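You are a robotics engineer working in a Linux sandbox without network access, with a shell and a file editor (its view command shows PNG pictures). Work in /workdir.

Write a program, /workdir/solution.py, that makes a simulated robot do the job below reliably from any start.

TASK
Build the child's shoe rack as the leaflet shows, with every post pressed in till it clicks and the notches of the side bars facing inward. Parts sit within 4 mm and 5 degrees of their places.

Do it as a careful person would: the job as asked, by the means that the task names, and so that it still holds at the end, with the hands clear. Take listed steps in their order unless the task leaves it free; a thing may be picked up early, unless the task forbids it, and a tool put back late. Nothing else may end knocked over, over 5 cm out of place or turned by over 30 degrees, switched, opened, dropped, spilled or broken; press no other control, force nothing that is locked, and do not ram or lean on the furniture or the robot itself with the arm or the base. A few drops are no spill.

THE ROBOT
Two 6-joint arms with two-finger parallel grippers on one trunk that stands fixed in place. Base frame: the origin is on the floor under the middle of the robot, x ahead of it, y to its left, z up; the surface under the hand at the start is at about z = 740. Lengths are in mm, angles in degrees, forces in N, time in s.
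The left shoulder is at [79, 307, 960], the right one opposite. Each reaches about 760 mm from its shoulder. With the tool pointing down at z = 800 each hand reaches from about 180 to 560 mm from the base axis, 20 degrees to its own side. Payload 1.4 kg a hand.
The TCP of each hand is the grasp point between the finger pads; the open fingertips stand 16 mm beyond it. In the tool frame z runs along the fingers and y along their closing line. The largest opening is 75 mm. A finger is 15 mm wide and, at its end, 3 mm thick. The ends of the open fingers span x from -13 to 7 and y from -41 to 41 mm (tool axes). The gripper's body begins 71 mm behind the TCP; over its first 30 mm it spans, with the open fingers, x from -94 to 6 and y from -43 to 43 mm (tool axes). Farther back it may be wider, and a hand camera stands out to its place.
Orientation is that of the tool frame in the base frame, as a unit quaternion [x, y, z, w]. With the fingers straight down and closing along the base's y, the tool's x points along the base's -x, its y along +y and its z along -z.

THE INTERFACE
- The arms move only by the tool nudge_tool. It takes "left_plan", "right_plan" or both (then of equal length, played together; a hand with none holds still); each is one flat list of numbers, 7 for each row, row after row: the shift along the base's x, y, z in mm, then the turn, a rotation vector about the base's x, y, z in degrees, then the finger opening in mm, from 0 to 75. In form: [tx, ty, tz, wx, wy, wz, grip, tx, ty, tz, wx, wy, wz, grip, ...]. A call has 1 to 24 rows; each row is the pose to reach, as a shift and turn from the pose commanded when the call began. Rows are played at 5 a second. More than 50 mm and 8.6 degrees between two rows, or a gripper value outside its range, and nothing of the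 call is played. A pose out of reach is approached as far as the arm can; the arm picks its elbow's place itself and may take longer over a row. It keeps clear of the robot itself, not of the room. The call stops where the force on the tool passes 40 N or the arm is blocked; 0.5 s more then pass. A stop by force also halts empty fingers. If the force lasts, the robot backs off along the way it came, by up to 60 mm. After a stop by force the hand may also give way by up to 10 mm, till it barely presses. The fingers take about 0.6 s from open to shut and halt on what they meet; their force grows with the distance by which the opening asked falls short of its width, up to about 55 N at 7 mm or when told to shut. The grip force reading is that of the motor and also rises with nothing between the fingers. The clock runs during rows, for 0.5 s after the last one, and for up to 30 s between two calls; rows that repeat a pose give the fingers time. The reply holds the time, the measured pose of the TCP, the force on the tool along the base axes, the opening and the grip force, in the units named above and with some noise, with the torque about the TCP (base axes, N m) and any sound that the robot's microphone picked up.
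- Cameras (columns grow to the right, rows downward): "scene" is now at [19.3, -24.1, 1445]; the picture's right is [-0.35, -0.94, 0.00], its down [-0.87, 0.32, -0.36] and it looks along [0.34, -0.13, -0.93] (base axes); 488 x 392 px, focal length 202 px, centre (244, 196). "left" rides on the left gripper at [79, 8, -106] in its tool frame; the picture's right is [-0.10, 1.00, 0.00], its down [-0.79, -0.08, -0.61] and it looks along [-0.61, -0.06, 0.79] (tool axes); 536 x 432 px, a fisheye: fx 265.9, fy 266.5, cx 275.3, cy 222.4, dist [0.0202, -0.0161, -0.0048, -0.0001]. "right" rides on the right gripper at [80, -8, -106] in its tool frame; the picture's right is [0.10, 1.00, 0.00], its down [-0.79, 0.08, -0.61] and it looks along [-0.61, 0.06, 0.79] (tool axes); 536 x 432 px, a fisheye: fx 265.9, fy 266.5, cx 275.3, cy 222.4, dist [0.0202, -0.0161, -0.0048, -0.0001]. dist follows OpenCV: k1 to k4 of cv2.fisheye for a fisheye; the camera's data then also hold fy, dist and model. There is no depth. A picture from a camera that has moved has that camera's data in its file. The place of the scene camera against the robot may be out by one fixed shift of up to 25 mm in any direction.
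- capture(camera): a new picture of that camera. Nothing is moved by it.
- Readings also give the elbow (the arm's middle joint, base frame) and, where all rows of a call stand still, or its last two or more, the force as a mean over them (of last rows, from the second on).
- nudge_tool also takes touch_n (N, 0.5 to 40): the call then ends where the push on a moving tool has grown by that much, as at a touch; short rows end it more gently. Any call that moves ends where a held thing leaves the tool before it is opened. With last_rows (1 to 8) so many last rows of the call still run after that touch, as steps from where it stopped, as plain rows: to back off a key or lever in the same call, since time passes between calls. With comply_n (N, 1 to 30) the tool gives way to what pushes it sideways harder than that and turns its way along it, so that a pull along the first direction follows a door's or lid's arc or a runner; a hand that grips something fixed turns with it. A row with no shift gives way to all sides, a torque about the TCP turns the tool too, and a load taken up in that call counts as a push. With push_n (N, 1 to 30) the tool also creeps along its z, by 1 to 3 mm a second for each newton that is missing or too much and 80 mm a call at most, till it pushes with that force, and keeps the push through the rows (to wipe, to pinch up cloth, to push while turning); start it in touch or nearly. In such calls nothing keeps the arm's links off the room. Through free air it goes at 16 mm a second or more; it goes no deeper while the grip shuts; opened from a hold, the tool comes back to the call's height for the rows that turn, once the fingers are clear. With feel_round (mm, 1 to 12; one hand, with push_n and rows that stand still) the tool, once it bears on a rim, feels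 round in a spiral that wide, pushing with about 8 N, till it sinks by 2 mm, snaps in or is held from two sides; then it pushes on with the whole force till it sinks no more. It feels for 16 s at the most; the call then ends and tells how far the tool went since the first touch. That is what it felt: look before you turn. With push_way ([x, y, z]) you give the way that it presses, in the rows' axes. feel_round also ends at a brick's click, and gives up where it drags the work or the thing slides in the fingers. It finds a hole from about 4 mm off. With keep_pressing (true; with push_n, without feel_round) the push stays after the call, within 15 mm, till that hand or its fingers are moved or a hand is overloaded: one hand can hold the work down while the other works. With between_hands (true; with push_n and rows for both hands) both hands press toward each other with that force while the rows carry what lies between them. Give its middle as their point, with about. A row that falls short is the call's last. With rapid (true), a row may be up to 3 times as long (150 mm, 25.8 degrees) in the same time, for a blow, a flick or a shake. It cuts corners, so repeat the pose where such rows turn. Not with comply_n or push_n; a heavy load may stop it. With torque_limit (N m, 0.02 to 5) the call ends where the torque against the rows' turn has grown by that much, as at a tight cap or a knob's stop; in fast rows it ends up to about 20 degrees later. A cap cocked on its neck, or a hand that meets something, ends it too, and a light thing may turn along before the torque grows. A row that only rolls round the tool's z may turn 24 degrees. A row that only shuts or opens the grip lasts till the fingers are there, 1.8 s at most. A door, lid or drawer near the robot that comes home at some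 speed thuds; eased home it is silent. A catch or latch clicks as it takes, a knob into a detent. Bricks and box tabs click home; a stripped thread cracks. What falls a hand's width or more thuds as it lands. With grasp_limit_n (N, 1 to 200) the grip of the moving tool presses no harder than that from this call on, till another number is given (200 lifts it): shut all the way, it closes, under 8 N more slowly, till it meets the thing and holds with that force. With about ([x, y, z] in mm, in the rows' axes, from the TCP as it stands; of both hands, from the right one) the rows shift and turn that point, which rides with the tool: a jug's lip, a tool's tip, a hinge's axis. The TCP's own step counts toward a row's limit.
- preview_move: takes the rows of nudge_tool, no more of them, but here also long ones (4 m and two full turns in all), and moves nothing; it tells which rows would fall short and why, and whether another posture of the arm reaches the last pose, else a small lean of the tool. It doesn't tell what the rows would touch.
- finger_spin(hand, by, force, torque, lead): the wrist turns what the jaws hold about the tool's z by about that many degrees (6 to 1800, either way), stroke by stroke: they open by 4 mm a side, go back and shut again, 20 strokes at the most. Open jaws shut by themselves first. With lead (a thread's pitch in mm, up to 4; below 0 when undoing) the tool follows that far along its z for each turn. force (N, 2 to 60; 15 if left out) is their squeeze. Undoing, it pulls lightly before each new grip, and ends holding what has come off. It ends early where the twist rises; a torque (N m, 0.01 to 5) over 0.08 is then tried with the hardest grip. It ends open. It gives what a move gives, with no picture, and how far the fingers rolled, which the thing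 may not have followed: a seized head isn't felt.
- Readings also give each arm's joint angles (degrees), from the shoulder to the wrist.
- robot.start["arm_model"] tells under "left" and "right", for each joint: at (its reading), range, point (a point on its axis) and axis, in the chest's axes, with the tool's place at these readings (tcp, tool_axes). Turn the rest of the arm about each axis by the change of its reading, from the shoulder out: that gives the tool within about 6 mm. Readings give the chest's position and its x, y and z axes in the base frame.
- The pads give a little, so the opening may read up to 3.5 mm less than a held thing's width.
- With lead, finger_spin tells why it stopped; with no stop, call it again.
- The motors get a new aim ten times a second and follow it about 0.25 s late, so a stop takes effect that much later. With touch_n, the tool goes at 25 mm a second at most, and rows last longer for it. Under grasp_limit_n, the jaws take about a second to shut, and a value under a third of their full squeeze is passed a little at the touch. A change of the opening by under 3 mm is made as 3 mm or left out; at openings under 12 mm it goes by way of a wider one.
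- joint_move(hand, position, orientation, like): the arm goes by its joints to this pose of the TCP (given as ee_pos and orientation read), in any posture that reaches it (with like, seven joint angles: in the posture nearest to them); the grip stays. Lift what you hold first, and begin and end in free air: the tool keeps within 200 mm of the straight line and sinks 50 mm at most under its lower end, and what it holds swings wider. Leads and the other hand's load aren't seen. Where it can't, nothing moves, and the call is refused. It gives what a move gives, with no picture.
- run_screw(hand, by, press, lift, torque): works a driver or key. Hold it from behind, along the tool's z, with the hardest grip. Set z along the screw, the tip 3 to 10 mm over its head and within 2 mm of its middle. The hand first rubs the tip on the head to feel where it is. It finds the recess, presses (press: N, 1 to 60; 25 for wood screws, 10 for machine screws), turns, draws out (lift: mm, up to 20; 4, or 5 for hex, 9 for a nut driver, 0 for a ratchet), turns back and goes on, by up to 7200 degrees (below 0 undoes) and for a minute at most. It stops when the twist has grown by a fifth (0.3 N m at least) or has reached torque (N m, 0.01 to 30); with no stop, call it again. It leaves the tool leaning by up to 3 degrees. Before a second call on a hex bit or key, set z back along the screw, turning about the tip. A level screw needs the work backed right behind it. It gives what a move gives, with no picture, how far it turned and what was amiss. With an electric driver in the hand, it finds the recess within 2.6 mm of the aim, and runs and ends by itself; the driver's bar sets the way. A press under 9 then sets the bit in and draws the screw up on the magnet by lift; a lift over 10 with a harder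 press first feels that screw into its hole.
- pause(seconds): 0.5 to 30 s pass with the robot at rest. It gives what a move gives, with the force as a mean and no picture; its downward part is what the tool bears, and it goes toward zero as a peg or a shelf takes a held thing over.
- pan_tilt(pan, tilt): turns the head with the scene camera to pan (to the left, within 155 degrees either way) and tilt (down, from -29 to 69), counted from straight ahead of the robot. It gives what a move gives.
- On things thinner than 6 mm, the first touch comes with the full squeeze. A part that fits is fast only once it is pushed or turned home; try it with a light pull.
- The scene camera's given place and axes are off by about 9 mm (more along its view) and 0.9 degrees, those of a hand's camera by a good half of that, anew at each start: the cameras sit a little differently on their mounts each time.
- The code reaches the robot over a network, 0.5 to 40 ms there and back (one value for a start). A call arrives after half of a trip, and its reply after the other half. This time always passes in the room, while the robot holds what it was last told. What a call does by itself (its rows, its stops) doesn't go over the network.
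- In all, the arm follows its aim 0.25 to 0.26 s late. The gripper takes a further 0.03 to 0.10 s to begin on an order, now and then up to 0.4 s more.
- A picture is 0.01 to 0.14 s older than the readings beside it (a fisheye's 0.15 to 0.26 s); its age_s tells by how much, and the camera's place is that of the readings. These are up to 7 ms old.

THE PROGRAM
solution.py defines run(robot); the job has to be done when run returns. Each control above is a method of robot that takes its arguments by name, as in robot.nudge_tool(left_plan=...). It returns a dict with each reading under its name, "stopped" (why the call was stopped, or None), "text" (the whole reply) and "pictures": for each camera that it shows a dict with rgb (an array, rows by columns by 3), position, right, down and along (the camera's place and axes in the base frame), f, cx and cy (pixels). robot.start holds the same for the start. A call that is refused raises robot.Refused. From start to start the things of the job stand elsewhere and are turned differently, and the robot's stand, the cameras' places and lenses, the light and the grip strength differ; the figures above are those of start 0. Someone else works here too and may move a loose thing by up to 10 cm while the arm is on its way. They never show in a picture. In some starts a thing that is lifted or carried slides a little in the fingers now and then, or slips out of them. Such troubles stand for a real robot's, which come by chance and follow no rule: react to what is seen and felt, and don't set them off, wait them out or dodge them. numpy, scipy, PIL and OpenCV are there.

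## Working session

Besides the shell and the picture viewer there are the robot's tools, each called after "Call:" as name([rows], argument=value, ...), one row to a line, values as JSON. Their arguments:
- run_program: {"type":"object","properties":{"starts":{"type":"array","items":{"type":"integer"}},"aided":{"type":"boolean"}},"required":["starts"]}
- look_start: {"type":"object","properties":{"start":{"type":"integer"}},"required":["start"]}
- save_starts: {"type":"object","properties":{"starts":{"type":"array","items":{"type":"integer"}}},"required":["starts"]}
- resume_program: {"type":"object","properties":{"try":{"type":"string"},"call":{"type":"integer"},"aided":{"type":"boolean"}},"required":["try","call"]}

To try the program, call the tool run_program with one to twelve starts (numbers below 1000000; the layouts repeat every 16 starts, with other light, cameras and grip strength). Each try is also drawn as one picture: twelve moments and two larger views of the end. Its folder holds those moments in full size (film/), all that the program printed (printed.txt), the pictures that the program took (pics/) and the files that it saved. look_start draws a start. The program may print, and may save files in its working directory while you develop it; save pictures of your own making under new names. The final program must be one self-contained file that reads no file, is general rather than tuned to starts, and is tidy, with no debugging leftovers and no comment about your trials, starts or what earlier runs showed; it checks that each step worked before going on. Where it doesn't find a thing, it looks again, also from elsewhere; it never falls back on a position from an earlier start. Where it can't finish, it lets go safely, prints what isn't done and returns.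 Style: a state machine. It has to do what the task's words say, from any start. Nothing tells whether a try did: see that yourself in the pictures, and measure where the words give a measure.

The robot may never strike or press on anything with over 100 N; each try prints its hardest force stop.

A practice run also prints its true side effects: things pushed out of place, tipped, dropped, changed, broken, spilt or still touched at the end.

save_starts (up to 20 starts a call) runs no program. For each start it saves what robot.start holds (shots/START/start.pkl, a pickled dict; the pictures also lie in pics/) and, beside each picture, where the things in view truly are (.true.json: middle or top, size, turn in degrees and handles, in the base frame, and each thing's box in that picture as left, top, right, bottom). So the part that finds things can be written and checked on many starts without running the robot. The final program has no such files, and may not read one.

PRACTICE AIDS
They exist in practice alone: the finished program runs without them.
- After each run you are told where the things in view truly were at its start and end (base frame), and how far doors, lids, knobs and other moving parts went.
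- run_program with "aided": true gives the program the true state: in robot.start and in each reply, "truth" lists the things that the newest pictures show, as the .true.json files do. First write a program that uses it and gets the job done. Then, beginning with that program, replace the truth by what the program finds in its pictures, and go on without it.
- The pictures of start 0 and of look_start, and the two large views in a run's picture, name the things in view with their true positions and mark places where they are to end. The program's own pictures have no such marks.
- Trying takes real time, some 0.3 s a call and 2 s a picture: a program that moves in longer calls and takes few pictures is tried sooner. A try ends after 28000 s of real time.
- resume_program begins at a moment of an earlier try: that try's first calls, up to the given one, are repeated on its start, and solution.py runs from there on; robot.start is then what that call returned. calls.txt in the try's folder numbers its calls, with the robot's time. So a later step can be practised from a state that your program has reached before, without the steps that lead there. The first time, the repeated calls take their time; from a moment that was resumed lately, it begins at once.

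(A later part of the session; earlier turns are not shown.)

```bash
cd /workdir; cat src/e_room.py src/f_arm.py
```

```text
# ---------------------------------------------------------------- keeping clear

class Room:
    """What the arms must keep clear of, and ways round it."""

    FAR, ENOUGH = 45.0, 18.0

    def __init__(self, belief):
        self.belief = belief
        self.window, self.leaflet, self.leaflet_end = 560.0, 500.0, 0.0
        self.low = self.high = None
        self.random = np.random.default_rng(1)

    def take_stock(self):
        """Only the part of the table on which the kit lies is taken to be free of other things."""
        points = np.vstack([apply(t.pose, t.kind.shape.points)[:, :2] for t in self.belief.known() if not t.hand]
                           + ([] if self.low is None else [[self.low, self.high]]))
        self.low, self.high = points.min(0), points.max(0)

    @staticmethod
    def trunk(P):
        """Distance from the robot's mast and from the plate that bears its arms."""
        beyond = np.stack([P[..., 0] - 160, P[..., 2] - 860], -1)
        return np.minimum(norm(np.maximum(beyond, 0)) + np.minimum(beyond.max(-1), 0), norm(P[..., :2]) - 70)

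    def walls(self, P):
        """Distance from the table, the window, the leaflet and the robot's trunk."""
        x, y, height = P[..., 0], P[..., 1], P[..., 2] - TABLE
        leaflet = np.maximum(self.leaflet + height * (self.window - self.leaflet) / 260 - x, y - self.leaflet_end)
        return np.min([height, self.window - x, leaflet, self.trunk(P)], 0)

    def unknown(self, P):
        """Distance from where other things may stand about."""
        y, height = P[..., 1], P[..., 2] - TABLE
        if self.low is None:
            return height - 135
        beyond = np.maximum(y - self.high[1], self.low[1] - y)
        return np.minimum(np.maximum(28 - beyond, height - 70), np.maximum(150 - beyond, height - 215))

    def distance(self, balls, ignore=()):
        """Distance of each ball from the room and from the things that no hand holds, up to FAR."""
        flat = balls.reshape(-1, 4)
        centres, radii = flat[:, :3], flat[:, 3]
        unknown = self.unknown(centres) - radii
        gaps = np.minimum(self.walls(centres), np.maximum(unknown, 3 + 0.06 * unknown) + radii)
        low = np.flatnonzero(centres[:, 2] - radii < TABLE + 270 + self.FAR)
        lows, highs = (centres[low] + k * (radii[low, None] + self.FAR) for k in (-1, 1))
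        for thing in self.belief.known():
            if thing not in ignore and not thing.hand:
                corners = apply(thing.pose, thing.kind.shape.corners)
                near = low[np.all((highs > corners.min(0)) & (lows < corners.max(0)), 1)]
                if len(near):
                    gaps[near] = np.minimum(gaps[near], thing.kind.solid.distance(apply(inv(thing.pose), centres[near])))
        return np.minimum(gaps - radii, self.FAR).reshape(balls.shape[:-1])

    def body(self, hand, q, opening, load=None):
        """The balls of an arm and of its load, each grown by the room that it is to be given."""
        kin = self.belief.kin[hand]
        balls, room = arm_balls(kin, q, opening)
        balls[..., 3] += room
        if load:
            balls = np.concatenate([moved_balls(kin.forward(q) @ load.pose, load.kind.balls), balls], -2)
        return balls

    def own_gap(self, balls):
        """How far the hand of an arm's body is from the trunk and from that arm's shoulder."""
        hand = balls[..., :-LINK_BALLS, :]
        return np.minimum(ball_gaps(hand, balls[..., -3:, :]) + 20, np.min(self.trunk(hand[..., :3]) - hand[..., 3], -1))

    def clearance(self, hand, q, opening, load=None, ignore=(), alone=False):
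        """The least distance of the arm from anything, for an array of postures."""
        balls = self.body(hand, q, opening, load)
        gaps = self.distance(balls[..., :-UPPER_ARM, :], ignore).min(-1)
        gaps = np.minimum(gaps, self.own_gap(balls))
        if not alone:
            belief, other = self.belief, OTHER[hand]
            load = belief.held(other)
            others = self.body(other, belief.angles(other), belief.opening[other], None if load in ignore else load)
            gaps = np.minimum(gaps, ball_gaps(balls, others))
        return gaps

    def route(self, hand, goal, opening):
        """Postures that lead from where the arm is to the goal, clear of everything; None if there are none."""
        kin, start, load = self.belief.kin[hand], self.belief.angles(hand), self.belief.held(hand)
        ends = self.clearance(hand, np.array([start, goal]), opening, load)

        def slack(vias):
            corners = np.array([start, *vias, goal])
            if kin.margin(corners[1:-1]).min(initial=90) < 3:
                return -99
            along = np.r_[0, np.cumsum(norm(np.diff(corners, axis=0) * [1.5, 1.5, 1, 0.7, 0.7, 0.6]) / DEG + 1e-3)]
            steps = np.linspace(0, along[-1], int(along[-1] / 1.8) + 2)
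            q = np.stack([np.interp(steps, along, column) for column in corners.T], -1)
            needed = np.minimum(np.minimum(ends[0] + 0.7 * steps, ends[1] + 0.7 * steps[::-1]) - 3, self.ENOUGH)
            return np.min(self.clearance(hand, q, opening, load) - needed)

        def raised(q, rise, back):
            T = kin.forward(q)
            return kin.inverse(shifted(T, rise * UP + back * unit((kin.points[0] - T[:3, 3]) * [1, 1, 0])))

        def candidates():
            yield []
            for rise, back in ((50, 0), (100, 20), (160, 50), (230, 90)):
                top = max(kin.forward(start)[2, 3], kin.forward(goal)[2, 3]) + rise - 50
                vias = [raised(q, max(rise / 2, top - kin.forward(q)[2, 3]), back) for q in (start, goal)]
                yield from (vias[:1], vias[1:], vias)
            for _ in range(80):
                vias = [raised(q, self.random.uniform(0, 220), self.random.uniform(-30, 150)) for q in (start, goal)]
                hub = (start + goal) / 2 + self.random.normal(0, 20 * DEG, 6)
                hub[1:3] = self.random.uniform([-15, 70], [30, 110]) * DEG
                yield vias if self.random.random() < 0.4 else [vias[0], hub, vias[1]]

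        best = -self.ENOUGH / 2, None
        for vias in candidates():
            best = max(best, (slack(vias), vias), key=lambda pair: pair[0])
            if best[0] >= 0:
                break
        return best[1]
# ---------------------------------------------------------------- driving an arm

class Arm:
    """One soft arm. Each joint stops short of its aim by a band of friction, and each call blurs the aim a little.

    A small Kalman filter keeps track of the aim's error (a twist), the bands' widths and their middles.
    """

    STIFFNESS = np.array([80, 80, 80, 10, 10, 10]) * 1000.0
    FRICTION = np.array([0.3, 0.45, 1.05, 1.3, 1.0, 0.75]) * DEG
    PLAY_TAKEN = np.array([0.15, 0.6, 0.5, 0.6, 0.5, 0.4]) * DEG
    LEAST_RUN = np.array([0.4, 0.8, 0.8, 1, 1, 1]) * DEG
    RUN_UP = 18.0

    def __init__(self, robot, hand, belief, arms):
        self.robot, self.hand, self.belief, self.arms = robot, hand, belief, arms
        self.kin = belief.kin[hand]
        self.friction, self.middle = self.FRICTION.copy(), np.zeros(6)
        self.P = np.diag(np.r_[np.zeros(6), 0.25 * self.FRICTION, 0.12 * self.FRICTION] ** 2)
        self.sides, self.opening, self.clicks = np.ones(6), WIDE, 0
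        self.read(robot.start)
        self.restart()
        belief.moved(hand, self.q, np.zeros(6), self.width)

    def read(self, reply):
        """Takes the joint angles, sharpened by the finer reading of the tool's pose."""
        q = np.array(reply[self.hand + "_joint angles"])[JOINTS] * DEG
        T = pose(Rotation.from_quat(reply[self.hand + "_orientation"]).as_matrix(), reply[self.hand + "_ee_pos"])
        weights = np.array([10, 10, 10, 1000, 1000, 1000.0])
        A = self.kin.jacobian(q, T[:3, 3]) * weights[:, None]
        miss = weights * between(self.kin.forward(q), T)
        self.q = q + np.linalg.solve(A.T @ A + np.eye(6) / (0.03 * DEG) ** 2, A.T @ miss)
        self.width = reply[self.hand + "_grip_width"]

    def take_clicks(self):
        clicks, self.clicks = self.clicks, 0
        return clicks

    def restart(self):
        """After a stop, and at the start, the arm aims at about where it is."""
        self.aim = self.q.copy()
        self.P[:6, :6] += spread(6, 1.5)

    # From the wanted readings to the aims.

    def band(self, q):
        return self.friction + np.eye(6)[1] * 0.085 * DEG * abs(self.kin.weight_torque(q)[1])

    def bend(self, q, point, force):
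        """How far the joints give when the tool exerts a force at a point."""
        return force @ self.kin.jacobian(q, point)[:3] / self.STIFFNESS

    def rest(self, q):
        """The aim that keeps the joints at q in the middle of their bands."""
        load = self.belief.held(self.hand)
        if not load:
            return q + self.middle
        return q + self.middle + self.bend(q, (self.kin.forward(q) @ load.pose)[:3, 3], load.kind.weight * UP)

    def aim_for(self, q, sides):
        return self.rest(q) + sides * self.band(q)

    def reading_for(self, q, sides):
        """The readings at which the joints truly stand at q."""
        if not np.isfinite(q).all():
            raise Trouble("a pose is out of reach")
        return q - self.belief.joint_error(self.hand, q, sides)

    def direction(self, start, end):
        """The side toward which each joint goes; one that hardly moves keeps its side."""
        return np.where(np.abs(end - start) > 0.12 * DEG, np.sign(end - start), self.sides)

    # Playing them.

    def play(self, aims, blur=None):
        """Moves through the aims. With blur, how exactly a joint ends at its band's edge, the filter learns from it."""
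        began, aims = self.q, np.clip(aims, *(self.kin.limits + [0.5 * DEG, -0.5 * DEG]).T)
        rows = [row for start, end in zip([self.aim, *aims], aims) for row in self.steps(start, end)]
        for i in range(0, len(rows), 24):
            self.send(rows[i:i + 24])
        if blur:
            self.learn(began, rows, blur)
        self.belief.moved(self.hand, self.q, self.lean(), self.width)

    def steps(self, start, end):
        """The fewest even steps from one aim to another that a row may take."""
        for count in itertools.count(int(np.abs(end - start).max() / DEG / 7) + 1):
            rows = np.linspace(start, end, count + 1)
            T = self.kin.forward(rows)
            turns = norm(logm(T[1:, :3, :3] @ np.swapaxes(T[:-1, :3, :3], 1, 2)))
            if norm(np.diff(T[:, :3, 3], axis=0)).max() < 40 and turns.max() < 7.5 * DEG:
                return rows[1:]

    def lean(self):
        return np.clip((self.aim - self.rest(self.q)) / self.PLAY_TAKEN, -1, 1)

    def send(self, rows):
        here = self.kin.forward(self.aim)
        plan = [np.r_[between(here, T) / [1, 1, 1, DEG, DEG, DEG], self.opening] for T in self.kin.forward(np.array(rows))]
        plan = {self.hand + "_plan": np.ravel(plan).tolist()}
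        try:
            preview = self.robot.preview_move(**plan)["text"]
            if "short" in preview:
                raise Trouble(preview)
            reply = self.robot.nudge_tool(**plan)
        except self.robot.Refused as refusal:
            raise Trouble(f"a move was refused: {refusal}") from refusal
        self.aim = rows[-1]
        self.P[:6, :6] += spread(0.35, 0.08)
        self.clicks += sum(len(re.findall("snap|click", line)) for line in reply["text"].splitlines() if "heard" in line)
        for arm in self.arms.values():
            arm.read(reply)
            if reply["stopped"] and arm is not self:
                arm.restart()
            self.belief.moved(arm.hand, arm.q, self.belief.lean[arm.hand], arm.width)
        if reply["stopped"] or "out of reach" in reply["text"]:
            self.restart()
            raise Trouble(reply["stopped"] or "a move fell short")

    def learn(self, q, rows, blur):
        """Compares how far the joints lag behind their aim with what was expected."""
        band, offset, run = self.band(self.q), self.rest(self.q) - self.q, np.zeros(6)
        for aim in rows:
            step = np.clip(q, aim - offset - band, aim - offset + band) - q
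            q, run = q + step, np.where(step * run < 0, 0, run) + step
        lag = self.aim - offset - self.q
        driven = (np.abs(run) > 0.25 * DEG) & ((self.aim - offset - q) * np.sign(run) > 0.9 * band)
        sides = np.where(driven, np.sign(run), np.sign(lag) * (np.abs(lag) > band))
        surprise = np.where(sides != 0, lag - sides * band, 0)
        T = self.kin.forward(self.q)
        J = self.kin.jacobian(self.q, T[:3, 3])
        J = np.linalg.inv(np.vstack([J[:3], T[:3, :3].T @ J[3:]]))
        if np.abs(surprise).max() > 1.5 * DEG:
            self.P[:6, :6] += spread(15, 4)
        H = np.hstack([-J, np.diag(sides), np.eye(6)])
        noise = J @ spread(0.45, 0.05) @ J.T + np.diag(np.where(sides != 0, blur * self.FRICTION, 10 * DEG) ** 2)
        gain = self.P @ H.T @ np.linalg.inv(H @ self.P @ H.T + noise)
        step = gain @ surprise
        self.P -= gain @ H @ self.P
        self.P[6:, 6:] += np.diag(np.tile(0.015 * self.FRICTION, 2) ** 2)
        self.aim = self.aim + J @ step[:6]
        self.friction, self.middle = self.friction + step[6:12], self.middle + step[12:]

    # Kinds of move.

    def leg(self, start, goal):
        """Aims for a quick move from one true posture to another."""
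        self.sides = self.direction(start, goal)
        first, last = (self.aim_for(self.reading_for(q, self.sides), self.sides) for q in (start, goal))
        return [first + 0.1 * (last - first), last, last]

    def legs(self, postures):
        postures = [self.belief.angles(self.hand), *postures]
        return [aim for start, goal in zip(postures, postures[1:]) for aim in self.leg(start, goal)]

    def travel(self, postures):
        aims = self.legs(postures)
        self.play(aims + aims[-1:], 0.3)

    def settle(self, T, way, vias=()):
        """Comes to rest exactly at T: each joint makes its last run from a known side, as for going on along the way."""
        goal, before = self.kin.inverse(np.array([T, shifted(T, -self.RUN_UP * way)]))
        sides = self.direction(before, goal)
        lead = sides * np.maximum(np.abs(np.nan_to_num(goal - before)), self.LEAST_RUN)
        end = self.reading_for(goal, sides)
        aims = self.legs([*vias, goal - lead])[:-2]
        aims += [self.aim_for(end - lead, self.sides)] * 2
        self.sides = sides
        self.play(aims + [self.aim_for(end - k * lead, sides) for k in (2 / 3, 1 / 3, 0, 0, 0)], 0.08)

    def glide(self, T, way, length, step=8.0, blur=None):
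        """Goes in a straight line along the way, for the given length, to T."""
        left = np.linspace(length, 0, int(length / step) + 2)
        postures = self.kin.inverse(np.array([shifted(T, -d * way) for d in left]))
        sides = self.sides = self.direction(postures[0], postures[-1])
        aims = []
        for q in postures[1:]:
            q = self.reading_for(q, sides)
            aims.append(np.where((q - self.q) * sides > 0.03 * DEG, self.aim_for(q, sides), self.aim_for(self.q, 0.6 * sides)))
        self.play(aims + aims[-1:], blur)

    def withdraw(self, way, length):
        """Backs off in a straight line, as far as the arm reaches."""
        here = self.belief.tool(self.hand)
        while length > 10 and self.kin.margin(self.kin.inverse(shifted(here, length * way))) < 1:
            length -= 10
        self.glide(shifted(here, length * way), way, length, 12, 0.3)

    def press(self, q, point, force):
        """Pushes straight down at a point, from the readings q at which the push is nil."""
        bend, band = self.bend(q, point, -force * UP), self.band(q)
        aim = q + self.middle + bend + np.clip(2 * bend / band, -1, 1) * band
        self.play([self.aim + k * (aim - self.aim) for k in (0.25, 0.5, 0.75, 1, 1, 1)])

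    def relax(self, q):
        aim = q + self.middle
        self.play([self.aim + k * (aim - self.aim) for k in (1 / 3, 2 / 3, 1, 1)])

    def grip(self, opening):
        self.opening = opening
        self.play([self.aim] * 2)
```

```bash
cd /workdir; cat src/g_plan.py src/c_belief.py
```

```text
# ---------------------------------------------------------------- choosing grasps, relays and viewpoints

Grasp = collections.namedtuple("Grasp", "pose opening cost firm")
Move = collections.namedtuple("Move", "cost action hand part place tool opening partner", defaults=[None])
HOVER = 55.0
SPINS = np.array([turn("z", angle) for angle in range(0, 360, 15)])


def pinch(point, azimuth, tilt, depth):
    """A hand that has the point on the middle line of its pads, this far beyond the TCP."""
    return tool(point, azimuth, tilt) @ at(6 - 0.4 * depth, 0, -depth)


def rod_grasps(opening, rows):
    return [Grasp(flip @ pinch([0, 0, along], 0, tilt, depth), opening, cost, True)
            for along, tilt, depth, cost in rows for flip in (np.eye(4), turn("y", 180))]


def bar_grasps(rows):
    return [Grasp(turn("z", side) @ at(0, 0, 21) @ turn("y", roll) @ pinch([0, along, 0], 90, tilt, depth),
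                  46 if roll else 38, cost, not roll) for along, tilt, roll, depth, cost in rows for side in (0, 180)]


def pokes(end):
    """Shut fingertips set on top of one end of a bar."""
    return [Grasp(tool([0, end * SOCKET_Y, 38], azimuth, tilt) @ at(4, 0, -16), 0, abs(tilt - 10) / 40, True)
            for azimuth in range(0, 360, 15) for tilt in (0, 15, 28, 40, 48)]


def roomy(kind, grasps):
    """Those of the grasps in which the gripper's body stays clear of the part."""
    body = hand_balls(0)[0]
    body = body[body[:, 2] < -71]
    return [g for g in grasps if np.min(kind.shape.distance(apply(g.pose, body[:, :3])) - body[:, 3]) > 8]


BAR_GRASPS = bar_grasps(
    [(0, 0, 0, 4, 0.1), (0, 15, 0, 4, 0), (0, 30, 0, 4, 0.3), (0, 45, 0, 4, 1), (0, -15, 0, 4, 0.6),
     (-21, 0, 0, 4, 0.8), (-21, 30, 0, 4, 0.8), (21, 0, 0, 4, 0.8), (-46, 15, 0, 4, 2), (-46, 45, 0, 4, 2.5)]
    + [(along, tilt, 0, 8, 1.2) for along in (-21, 0, 21) for tilt in (-20, -10, 0)] + [(33, tilt, 0, 8, 2) for tilt in (-8, 8)]
    + [(0, tilt, side * roll, 6, roll / 5) for tilt in (0, 25) for roll in (15, 26, 37) for side in (-1, 1)]
    + [(along, tilt, roll, 9, 2) for along, tilt in ((-50, 35), (50, -20), (-50, 0)) for roll in (-90, 90, 180)])
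GRASPS = {
    POST: rod_grasps(36, [(42, 30, 0, 0), (42, 43, 0, 0.5), (42, 15, 0, 0.8), (33, 62, 9, 3), (33, 90, 9, 5),
                          (-33, 90, 9, 5), (33, -55, 9, 4)]),
    RAIL: rod_grasps(30, [(0, 90, 6, 0), (0, 70, 6, 0.5), (0, 110, 6, 0.5), (45, 90, 6, 1), (45, 70, 6, 1.3),
                          (-45, 90, 6, 1), (0, 90, 10.5, 1.5), (45, 80, 10.5, 2.5), (-45, 90, 10.5, 2.5)]),
    MIDDLE_BAR: BAR_GRASPS, TOP_BAR: BAR_GRASPS}


def moved_with(kind, old, new, T):
    """Pose T, moved as a part has moved from old to new; a rod's turn about itself or end for end doesn't count."""
    if kind.round:
        a, b = old[:3, 2], new[:3, 2]
        new = pose(aligned(a, np.sign(a @ b) * b)[:3, :3] @ old[:3, :3], new[:3, 3])
    return new @ inv(old) @ T


def way_in(purpose, T):
    """The direction in which a hand comes to its pose."""
    if purpose == "meet":
        return T[..., :3, 2]
    across = T[..., :3, 1] * (purpose == "pick")
    return unit(across * across[..., 2:] - UP)


class Planner:
    """Rates hand poses by reach and clearance, and finds the cheapest chain of grasps that brings a part to its seat."""

    RELAY = {"hand_over": 3.0, "set_down": 4.0}

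    def __init__(self, belief, room, sight, start):
        self.belief, self.room, self.sight = belief, room, sight
        self.random, self.whim = np.random.default_rng(2), 0.0
        self.fields = {hand: View(hand, start["pictures"][hand]) for hand in HANDS}
        for hand, field in self.fields.items():
            field.cover_hand(MOUNTS[hand], WIDE)
            field.open = cv2.erode(field.open, np.ones((21, 21)))

    def rate(self, hand, T, opening, purpose, part):
        """The cost of each pose in an array: infinite if the hand can't come to it."""
        kin = self.belief.kin[hand]
        q = kin.inverse(np.array([shifted(T, -d * way_in(purpose, T)) for d in (0, 0.4 * HOVER, HOVER + 10)]))
        margin = kin.margin(q).min(0)
        cost = np.where(margin > 5, (np.maximum(22 - margin, 0) / 9) ** 2, np.inf)
        if purpose != "meet":
            cost[T[:, 2, 2] > -0.25] = np.inf
        i = np.flatnonzero(np.isfinite(cost))
        if len(i):
            gaps = self.room.clearance(hand, q[:, i], opening, ignore=[part], alone=True)
            gap = np.minimum(gaps.min(0), gaps[-1] - 6)
            cost[i] += np.where(gap > 0, (np.maximum(12 - gap, 0) / 6) ** 2, np.inf)
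            lever = kin.jacobian(q[0, i], T[i, :3, 3])[:, 2]
            give = np.sum(lever ** 2 / Arm.STIFFNESS, 1)
            cost[i] += (give / 5.5) ** 3 * (1 if purpose == "press" else 0.3) + 0.3 * (q[0, i, 5] / 1.5) ** 2
            if purpose == "press":
                aim = q[0, i] - 24 * lever / Arm.STIFFNESS
                cost[i] += 12 * ((kin.margin(aim) < 0) | (self.room.own_gap(self.room.body(hand, aim, opening)) < 0))
            if part.kind.round:
                cost[i] += (1 if purpose == "meet" else 12) * T[i, 2, 1] ** 2
        return cost + self.whim * self.random.random(len(cost))

    def options(self, hand, part, grasps, places, purpose):
        """For each place of a part and each grasp: the cost and pose of the hand, a rod being turned as suits best."""
        spins = SPINS if part.kind.round else SPINS[:1]
        T = np.array(places)[:, None, None] @ spins @ np.array([g.pose for g in grasps])[:, None]
        cost, openings = np.zeros(T.shape[:3]), np.array([g.opening for g in grasps])
        for opening in set(openings):
            some = T[:, openings == opening]
            cost[:, openings == opening] = self.rate(hand, some.reshape(-1, 4, 4), opening, purpose, part).reshape(some.shape[:3])
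        return cost.min(2), np.take_along_axis(T, cost.argmin(2)[:, :, None, None, None], 2)[:, :, 0]

    def stations(self, kind):
        """Poses in the air at which a part may go from hand to hand."""
        level = aligned(kind.axis, np.array([0, 1.0, 0])) @ at(*-kind.shape.ball[:3])
        yaws, rolls = ((0, -25, 25), [0]) if kind.round else ([0], range(0, 360, 30))
        return [at(x, 0, z) @ turn("z", yaw + end) @ turn("y", roll) @ level for x, z in ((300, 1080), (380, 1060), (350, 1150))
                for yaw in yaws for end in (0, 180) for roll in rolls]

    def spots(self, part, count):
        """Poses on the table with free room round them."""
        places = self.random.uniform([*self.room.low, 0], [*self.room.high, 360], (12 * count, 3))
        places = np.array([at(x, y, TABLE) @ turn("z", angle) @ part.kind.rests[0] for x, y, angle in places])
        balls = moved_balls(places, part.kind.balls)
        inside = np.all((balls[..., :2] > self.room.low + 20) & (balls[..., :2] < self.room.high - 20), (1, 2))
        gaps = self.room.distance(balls + [0, 0, 14, 0], [part]).min(1)
        return places[inside & (gaps > 13)][:count]

    @staticmethod
    def apart(kind, grasps):
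        """For each two grasps: nothing if both hands fit on the part at once, else infinity."""
        hands = np.array([moved_balls(g.pose, hand_balls(g.opening + 10)[0]) for g in grasps])
        if kind.round:
            hands[..., 0], hands[..., 1] = norm(hands[..., :2]), 0
        return np.array([np.where(ball_gaps(hands, balls) > 14, 0, np.inf) for balls in hands])

    def relays(self, part, grasps, value):
        """Lowers the value of each grasp where another hand or the table helps; returns the first moves of these ways."""
        kind, moves = part.kind, {}
        price = np.array([g.cost for g in grasps])
        stations, apart = self.stations(kind), self.apart(kind, grasps)
        air = {hand: self.options(hand, part, grasps, stations, "meet") for hand in HANDS}
        spots = self.spots(part, 70) if kind in BARS else []
        table = {hand: self.options(hand, part, grasps, spots, "pick") for hand in HANDS} if len(spots) else {}
        for _, hand in itertools.product(range(2), HANDS):
            other = OTHER[hand]
            total = air[hand][0][:, :, None] + apart + (air[other][0] + price + value[other])[:, None] + self.RELAY["hand_over"]
            for g in np.flatnonzero(total.min((0, 2)) < value[hand]):
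                s, k = np.unravel_index(total[:, g].argmin(), total[:, g].shape)
                T, value[hand][g] = air[hand][1][s, g], total[s, g, k]
                place = T @ inv(grasps[g].pose)
                partner = Move(0, "meet", other, part, place, air[other][1][s, k], grasps[k].opening + 10)
                moves[hand, g] = Move(total[s, g, k], "hand_over", hand, part, place, T, grasps[g].opening + 10, partner)
            if table:
                later = np.min([(table[h][0] + price + value[h]).min(1) for h in HANDS], 0)
                total = table[hand][0] + later[:, None] + self.RELAY["set_down"]
                for g in np.flatnonzero(total.min(0) < value[hand]):
                    s = total[:, g].argmin()
                    value[hand][g] = total[s, g]
                    moves[hand, g] = Move(total[s, g], "set_down", hand, part, spots[s], table[hand][1][s, g], grasps[g].opening)
        return moves

    def seatings(self, part, grasps, seat):
        """For each hand and grasp, the cost of bringing the part home; and the moves that do it."""
        place, value, moves = self.belief.shelf.pose @ seat.pose, {}, {}
        places = [place, place @ turn("y", 180)][:1 + part.kind.round]
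        for hand in HANDS:
            cost, T = self.options(hand, part, grasps, places, "press" if part.kind is POST else "fit")
            value[hand] = cost.min(0) + [0 if g.firm else np.inf for g in grasps]
            for g, end in enumerate(cost.argmin(0)):
                moves[hand, g] = Move(value[hand][g], "fit", hand, part, place, T[end, g], grasps[g].opening)
        return value, moves

    def pick(self, parts, seats):
        """The best way to take up one of the parts for one of the seats: a move and its seat."""
        grasps, found = GRASPS[parts[0].kind], []
        price = np.array([g.cost for g in grasps])
        picks = {(hand, part): self.options(hand, part, grasps, [part.pose], "pick") for hand in HANDS for part in parts}
        values = {seat: self.seatings(parts[0], grasps, seat)[0] for seat in seats}
        for with_help in (False, True):
            for seat, value in values.items():
                if with_help:
                    self.relays(parts[0], grasps, value)
                for (hand, part), (cost, T) in picks.items():
                    total = cost[0] + price + value[hand]
                    g = total.argmin()
                    found.append((Move(total[g], "pick", hand, part, part.pose, T[0, g], grasps[g].opening), seat))
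            best = min(found, key=lambda pair: pair[0].cost)
            if best[0].cost < 4.5:
                break
        return best

    def carry(self, part, seat, firm):
        """The best next move for a held part."""
        grasps = [Grasp(inv(part.pose), GRASPS[part.kind][0].opening, np.inf, firm)] + GRASPS[part.kind]
        value, moves = self.seatings(part, grasps, seat)
        if value[part.hand][0] > 3.5:
            moves.update(self.relays(part, grasps, value))
        return moves[part.hand, 0]

    def press(self, part, end):
        """The best hold for pressing a post, or one end of a bar, home."""
        grasps = GRASPS[POST] if part.kind is POST else roomy(part.kind, pokes(end))
        moves = []
        for hand in HANDS:
            cost, T = self.options(hand, part, grasps, [part.pose], "press")
            moves += [Move(cost[0, g] + grasp.cost, "press", hand, part, part.pose, T[0, g], grasp.opening)
                      for g, grasp in enumerate(grasps)]
        return min(moves, key=lambda move: move.cost)

    def lookout(self, hand, points, distance, across=None, unlike=(), avoid=None):
        """A pose from which the hand's camera has the points in plain view, if possible along a given line."""
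        belief, kin, count, centre = self.belief, self.belief.kin[hand], 4000, points.mean(0)
        azimuth, tilt, right, down, far = self.random.uniform([-150, -15, -0.7, -0.8, 0.75], [150, 65, 0.7, 0.2, 1.5], (count, 5)).T
        T = np.tile(np.eye(4), (count, 1, 1))
        T[:, :3, :3] = Rotation.from_euler("ZY", np.c_[azimuth, 180 - tilt], degrees=True).as_matrix()
        seen_at = apply(MOUNTS[hand], unit(np.c_[right, down, np.ones(count)]) * distance * far[:, None])
        T[:, :3, 3] = centre - (T[:, :3, :3] @ seen_at[..., None])[..., 0]
        T[0] = belief.tool(hand)
        q, cameras = kin.inverse(T), T @ MOUNTS[hand]
        P, rays = apply(np.linalg.inv(cameras), points), centre - cameras[:, :3, 3]
        shown = self.fields[hand].shows(P)
        score = -1.5 * np.abs(np.log(norm(rays) / distance)) + 0.8 * unit(P)[..., 2].min(1)
        score += 2 * np.abs(unit(rays) @ across) if across is not None else -unit(rays)[:, 2]
        score -= sum(1.5 * np.exp(-norm(cameras[:, :3, 3] - eye) / 90) for eye in unlike)
        score -= 0.15 * np.nan_to_num(norm(q - belief.angles(hand))) + 1e3 * (kin.margin(q) < 10)
        order = np.argsort(-score - 4 * shown.mean(1))[:500]
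        order = order[score[order] > -100]
        if len(order) and avoid is not None:
            order = order[ball_gaps(self.room.body(hand, q[order], WIDE), avoid) > 15]
        order = order[self.room.clearance(hand, q[order], WIDE) > 25][:30] if len(order) else order
        for i in order:
            shown[i] &= self.sight.unhidden(P[i] * 0.95, P[i] * 0.95, None, *self.sight.surroundings(hand, cameras[i]))
        return T[order[np.argmax(score[order] + 4 * shown[order].mean(1))]] if len(order) else None
# ---------------------------------------------------------------- what is believed about the arms and the things

class Thing:
    """One thing of the kit. Its pose is None while it is not found, and counts from the tool while it is held."""

    def __init__(self, kind, slot):
        self.kind, self.slot = kind, slot
        self.pose = self.hand = self.base = None
        self.built = False
        self.side = 0.0
        self.seen = self.misses = 0


class Belief:
    """A Kalman filter over the errors of both arms' joints, the cameras' mounts and the poses of the things.

    A joint truly stands at its reading plus an offset, its play, its sag under the arm's weight and a slow drift.
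    """

    PLAY = np.array([0.22, 0.16, 0.1, 0.08, 0.12, 0.1]) * DEG
    SAG = np.array([0, 0.1, 0.1, 0.5, 0.5, 0]) * DEG
    USUAL_TORQUE = np.array([0, 7, 5.5, 0.5, 0, 0])
    DRIFT = np.array([0.12, 0.12, 0.15, 0.15, 0.15, 0.15]) * DEG

    def __init__(self, start):
        self.kin = {hand: Kinematics(start, hand) for hand in HANDS}
        self.joints = {"left": slice(0, 24), "right": slice(24, 48)}
        self.lenses = {"left": slice(48, 54), "right": slice(54, 60), "scene": slice(60, 66)}
        self.things = [Thing(kind, slice(66 + 6 * i, 72 + 6 * i)) for i, kind in enumerate(KIT)]
        self.shelf = self.things[0]
        self.size = self.things[-1].slot.stop
        self.P = np.zeros((self.size, self.size))
        self.errors = {hand: np.r_[np.zeros(6), self.PLAY, self.SAG, np.zeros(6)] for hand in HANDS}
        self.mounts = dict(MOUNTS, scene=np.eye(4))
        self.q, self.lean, self.opening = {}, {}, {}
        for hand in HANDS:
            deviations = np.r_[np.full(6, 1.8 * DEG), np.full(6, 0.06 * DEG), 0.7 * self.SAG, self.DRIFT]
            self.P[self.joints[hand], self.joints[hand]] = np.diag(deviations ** 2)
            self.P[self.lenses[hand], self.lenses[hand]] = spread([2.5, 2.5, 7], 0.35)

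    def of(self, *kinds):
        return [t for t in self.things if t.kind in kinds]

    def known(self):
        return [t for t in self.things if t.pose is not None]

    def held(self, hand):
        return next((t for t in self.things if t.hand == hand), None)

    def group(self, thing):
        """The thing and all that stands in it."""
        return [thing] + [t for t in self.known() if t.base is thing]

    # The arms.

    def moved(self, hand, q, lean, opening):
        """Takes new joint readings, and the side (-1 to 1) toward which each joint was last driven."""
        if hand in self.q:
            keep = np.exp(-norm(q - self.q[hand]) / (60 * DEG))
            drift = np.arange(self.size)[self.joints[hand]][18:]
            self.errors[hand][18:] *= keep
            self.P[drift] *= keep
            self.P[:, drift] *= keep
            self.P[drift, drift] += (1 - keep ** 2) * self.DRIFT ** 2 + (0.04 * DEG * (lean - self.lean[hand])) ** 2
        self.q[hand], self.lean[hand], self.opening[hand] = q, lean, opening

    def jolt(self, hand):
        """The arm is bent by a touch, or springs back from one."""
        drift = np.arange(self.size)[self.joints[hand]][18:]
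        self.P[drift, drift] += self.DRIFT ** 2

    def head_at(self, T):
        slot = self.lenses["scene"]
        self.mounts["scene"], self.P[slot], self.P[:, slot] = T, 0, 0
        self.P[slot, slot] = spread(16, 0.7)

    def error_terms(self, hand, q, lean):
        sag = self.kin[hand].weight_torque(q) - self.USUAL_TORQUE
        return np.hstack([np.eye(6), np.diag(-lean), np.diag(sag), np.eye(6)])

    def joint_error(self, hand, q, lean):
        return self.error_terms(hand, q, lean) @ self.errors[hand]

    def angles(self, hand):
        return self.q[hand] + self.joint_error(hand, self.q[hand], self.lean[hand])

    def tool(self, hand):
        return self.kin[hand].forward(self.angles(hand))

    def arm(self, hand):
        return arm_balls(self.kin[hand], self.angles(hand), self.opening[hand])[0]

    # Poses, and how they move (as twists in the base frame) with the filter's state.

    def camera(self, name):
        return self.tool(name) @ self.mounts[name] if name in HANDS else self.mounts[name]

    def where(self, thing):
        return self.tool(thing.hand) @ thing.pose if thing.hand else thing.pose

    def hand_moves(self, hand):
        moves = np.zeros((6, self.size))
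        if hand in HANDS:
            terms = self.error_terms(hand, self.q[hand], self.lean[hand])
            moves[:, self.joints[hand]] = self.kin[hand].jacobian(self.angles(hand), np.zeros(3)) @ terms
        return moves

    def camera_moves(self, name):
        moves = self.hand_moves(name)
        moves[:, self.lenses[name]] = adjoint(self.camera(name))
        return moves

    def thing_moves(self, thing):
        moves = self.hand_moves(thing.hand)
        moves[:, thing.slot] = adjoint(self.where(thing))
        return moves

    def doubt(self, thing, moves):
        """Covariance of the thing's pose, in its own axes, against something that moves as given."""
        A = adjoint(inv(self.where(thing))) @ (self.thing_moves(thing) - moves)
        return A @ self.P @ A.T

    # Measurements.

    def observe(self, residual, information, slope):
        """Weighs in a cost r' H r / 2 + slope' r; residual() gives the twist r and its derivative by the state."""
        total = np.zeros(self.size)
        for _ in range(3):
            r, A = residual()
            PA = self.P @ A.T
            gain = PA @ np.linalg.inv(np.eye(6) + information @ A @ PA)
            step = -gain @ (information @ (r - A @ total) + slope) - total
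            total += step
            for hand in HANDS:
                self.errors[hand] += step[self.joints[hand]]
            for name, slot in self.lenses.items():
                self.mounts[name] = self.mounts[name] @ twist(step[slot])
            for thing in self.known():
                thing.pose = thing.pose @ twist(step[thing.slot])
            if np.abs(A @ step)[:3].max() < 1.5 and np.abs(A @ step)[3:].max() < 0.5 * DEG:
                break
        self.P -= gain @ information @ PA.T
        self.P = (self.P + self.P.T) / 2

    def observe_thing(self, name, thing, fit):
        def residual():
            T = self.where(thing)
            moves = self.thing_moves(thing) - self.camera_moves(name)
            return local(self.camera(name) @ fit.pose, T), adjoint(inv(T)) @ moves
        self.observe(residual, fit.information, fit.slope)

    def observe_mount(self, hand, mount, information, slope):
        self.observe(lambda: (local(mount, self.mounts[hand]), np.eye(self.size)[self.lenses[hand]]), information, slope)

    # Things that are moved.

    def derive(self, thing, A, noise):
        """From now on the thing's error is A times the state, plus noise."""
        rows = A @ self.P
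        self.P[thing.slot], self.P[:, thing.slot] = rows, rows.T
        self.P[thing.slot, thing.slot] = rows @ A.T + noise

    def put(self, thing, T, noise, base=None):
        """Sets a thing, with all that stands in it, down at T: by itself or fixed to a base."""
        riders = [(rider, inv(thing.pose) @ rider.pose) for rider in self.group(thing)[1:]]
        thing.pose, thing.hand, thing.base, thing.misses = T, None, base, 0
        moves = self.thing_moves(base) if base else np.zeros((6, self.size))
        self.derive(thing, adjoint(inv(T)) @ moves, noise)
        for rider, seat in riders:
            self.put(rider, T @ seat, SEATED, thing)

    def loosen(self, thing, frame, covariance):
        """The thing, with all that stands in it, may have moved by a twist in the axes of the frame."""
        A = np.zeros((self.size, 6))
        for member in self.group(thing):
            A[member.slot] = adjoint(inv(self.where(member)) @ frame)
        self.P += A @ covariance @ A.T

    def hand_to(self, thing, hand):
        """The thing stays where it is, and rides with the hand (or, for None, with nothing) from now on."""
        T = self.where(thing)
        self.derive(thing, adjoint(inv(T)) @ (self.thing_moves(thing) - self.hand_moves(hand)), 0)
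        thing.pose, thing.hand, thing.base = inv(self.tool(hand)) @ T if hand else T, hand, None

    def clamp(self, thing):
        """The jaws have centred the held thing and laid it against their faces."""
        R, y = thing.pose[:3, :3], np.array([0, 1.0, 0])
        if thing.kind.round:
            T = aligned(R[:, 2], unit(R[:, 2] * [1, 0, 1])) @ thing.pose
        else:
            face = R[:, 0] if abs(R[1, 0]) > abs(R[1, 2]) else R[:, 2]
            T = aligned(face, np.sign(face[1]) * y) @ thing.pose
        thing.pose = shifted(T, -y * apply(T, thing.kind.shape.ball[:3])[1])
        A = adjoint(thing.pose)
        free = np.linalg.solve(A, np.diag([1, 0, 1, 0, 1, 0]) @ A)
        noise = carried(spread([1, 0.25, 1], [0.3, 1.5, 0.3]), np.eye(4), thing.pose)
        self.derive(thing, free @ np.eye(self.size)[thing.slot], noise)

    def turn_round(self, thing):
        """A bar's notches are on its other side."""
        thing.pose = thing.pose @ turn("z", 180)
        self.derive(thing, adjoint(turn("z", 180)) @ np.eye(self.size)[thing.slot], 0)

    def lose(self, thing):
        thing.pose = thing.hand = thing.base = None
        thing.built, thing.side, thing.misses = False, 0.0, 0
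```

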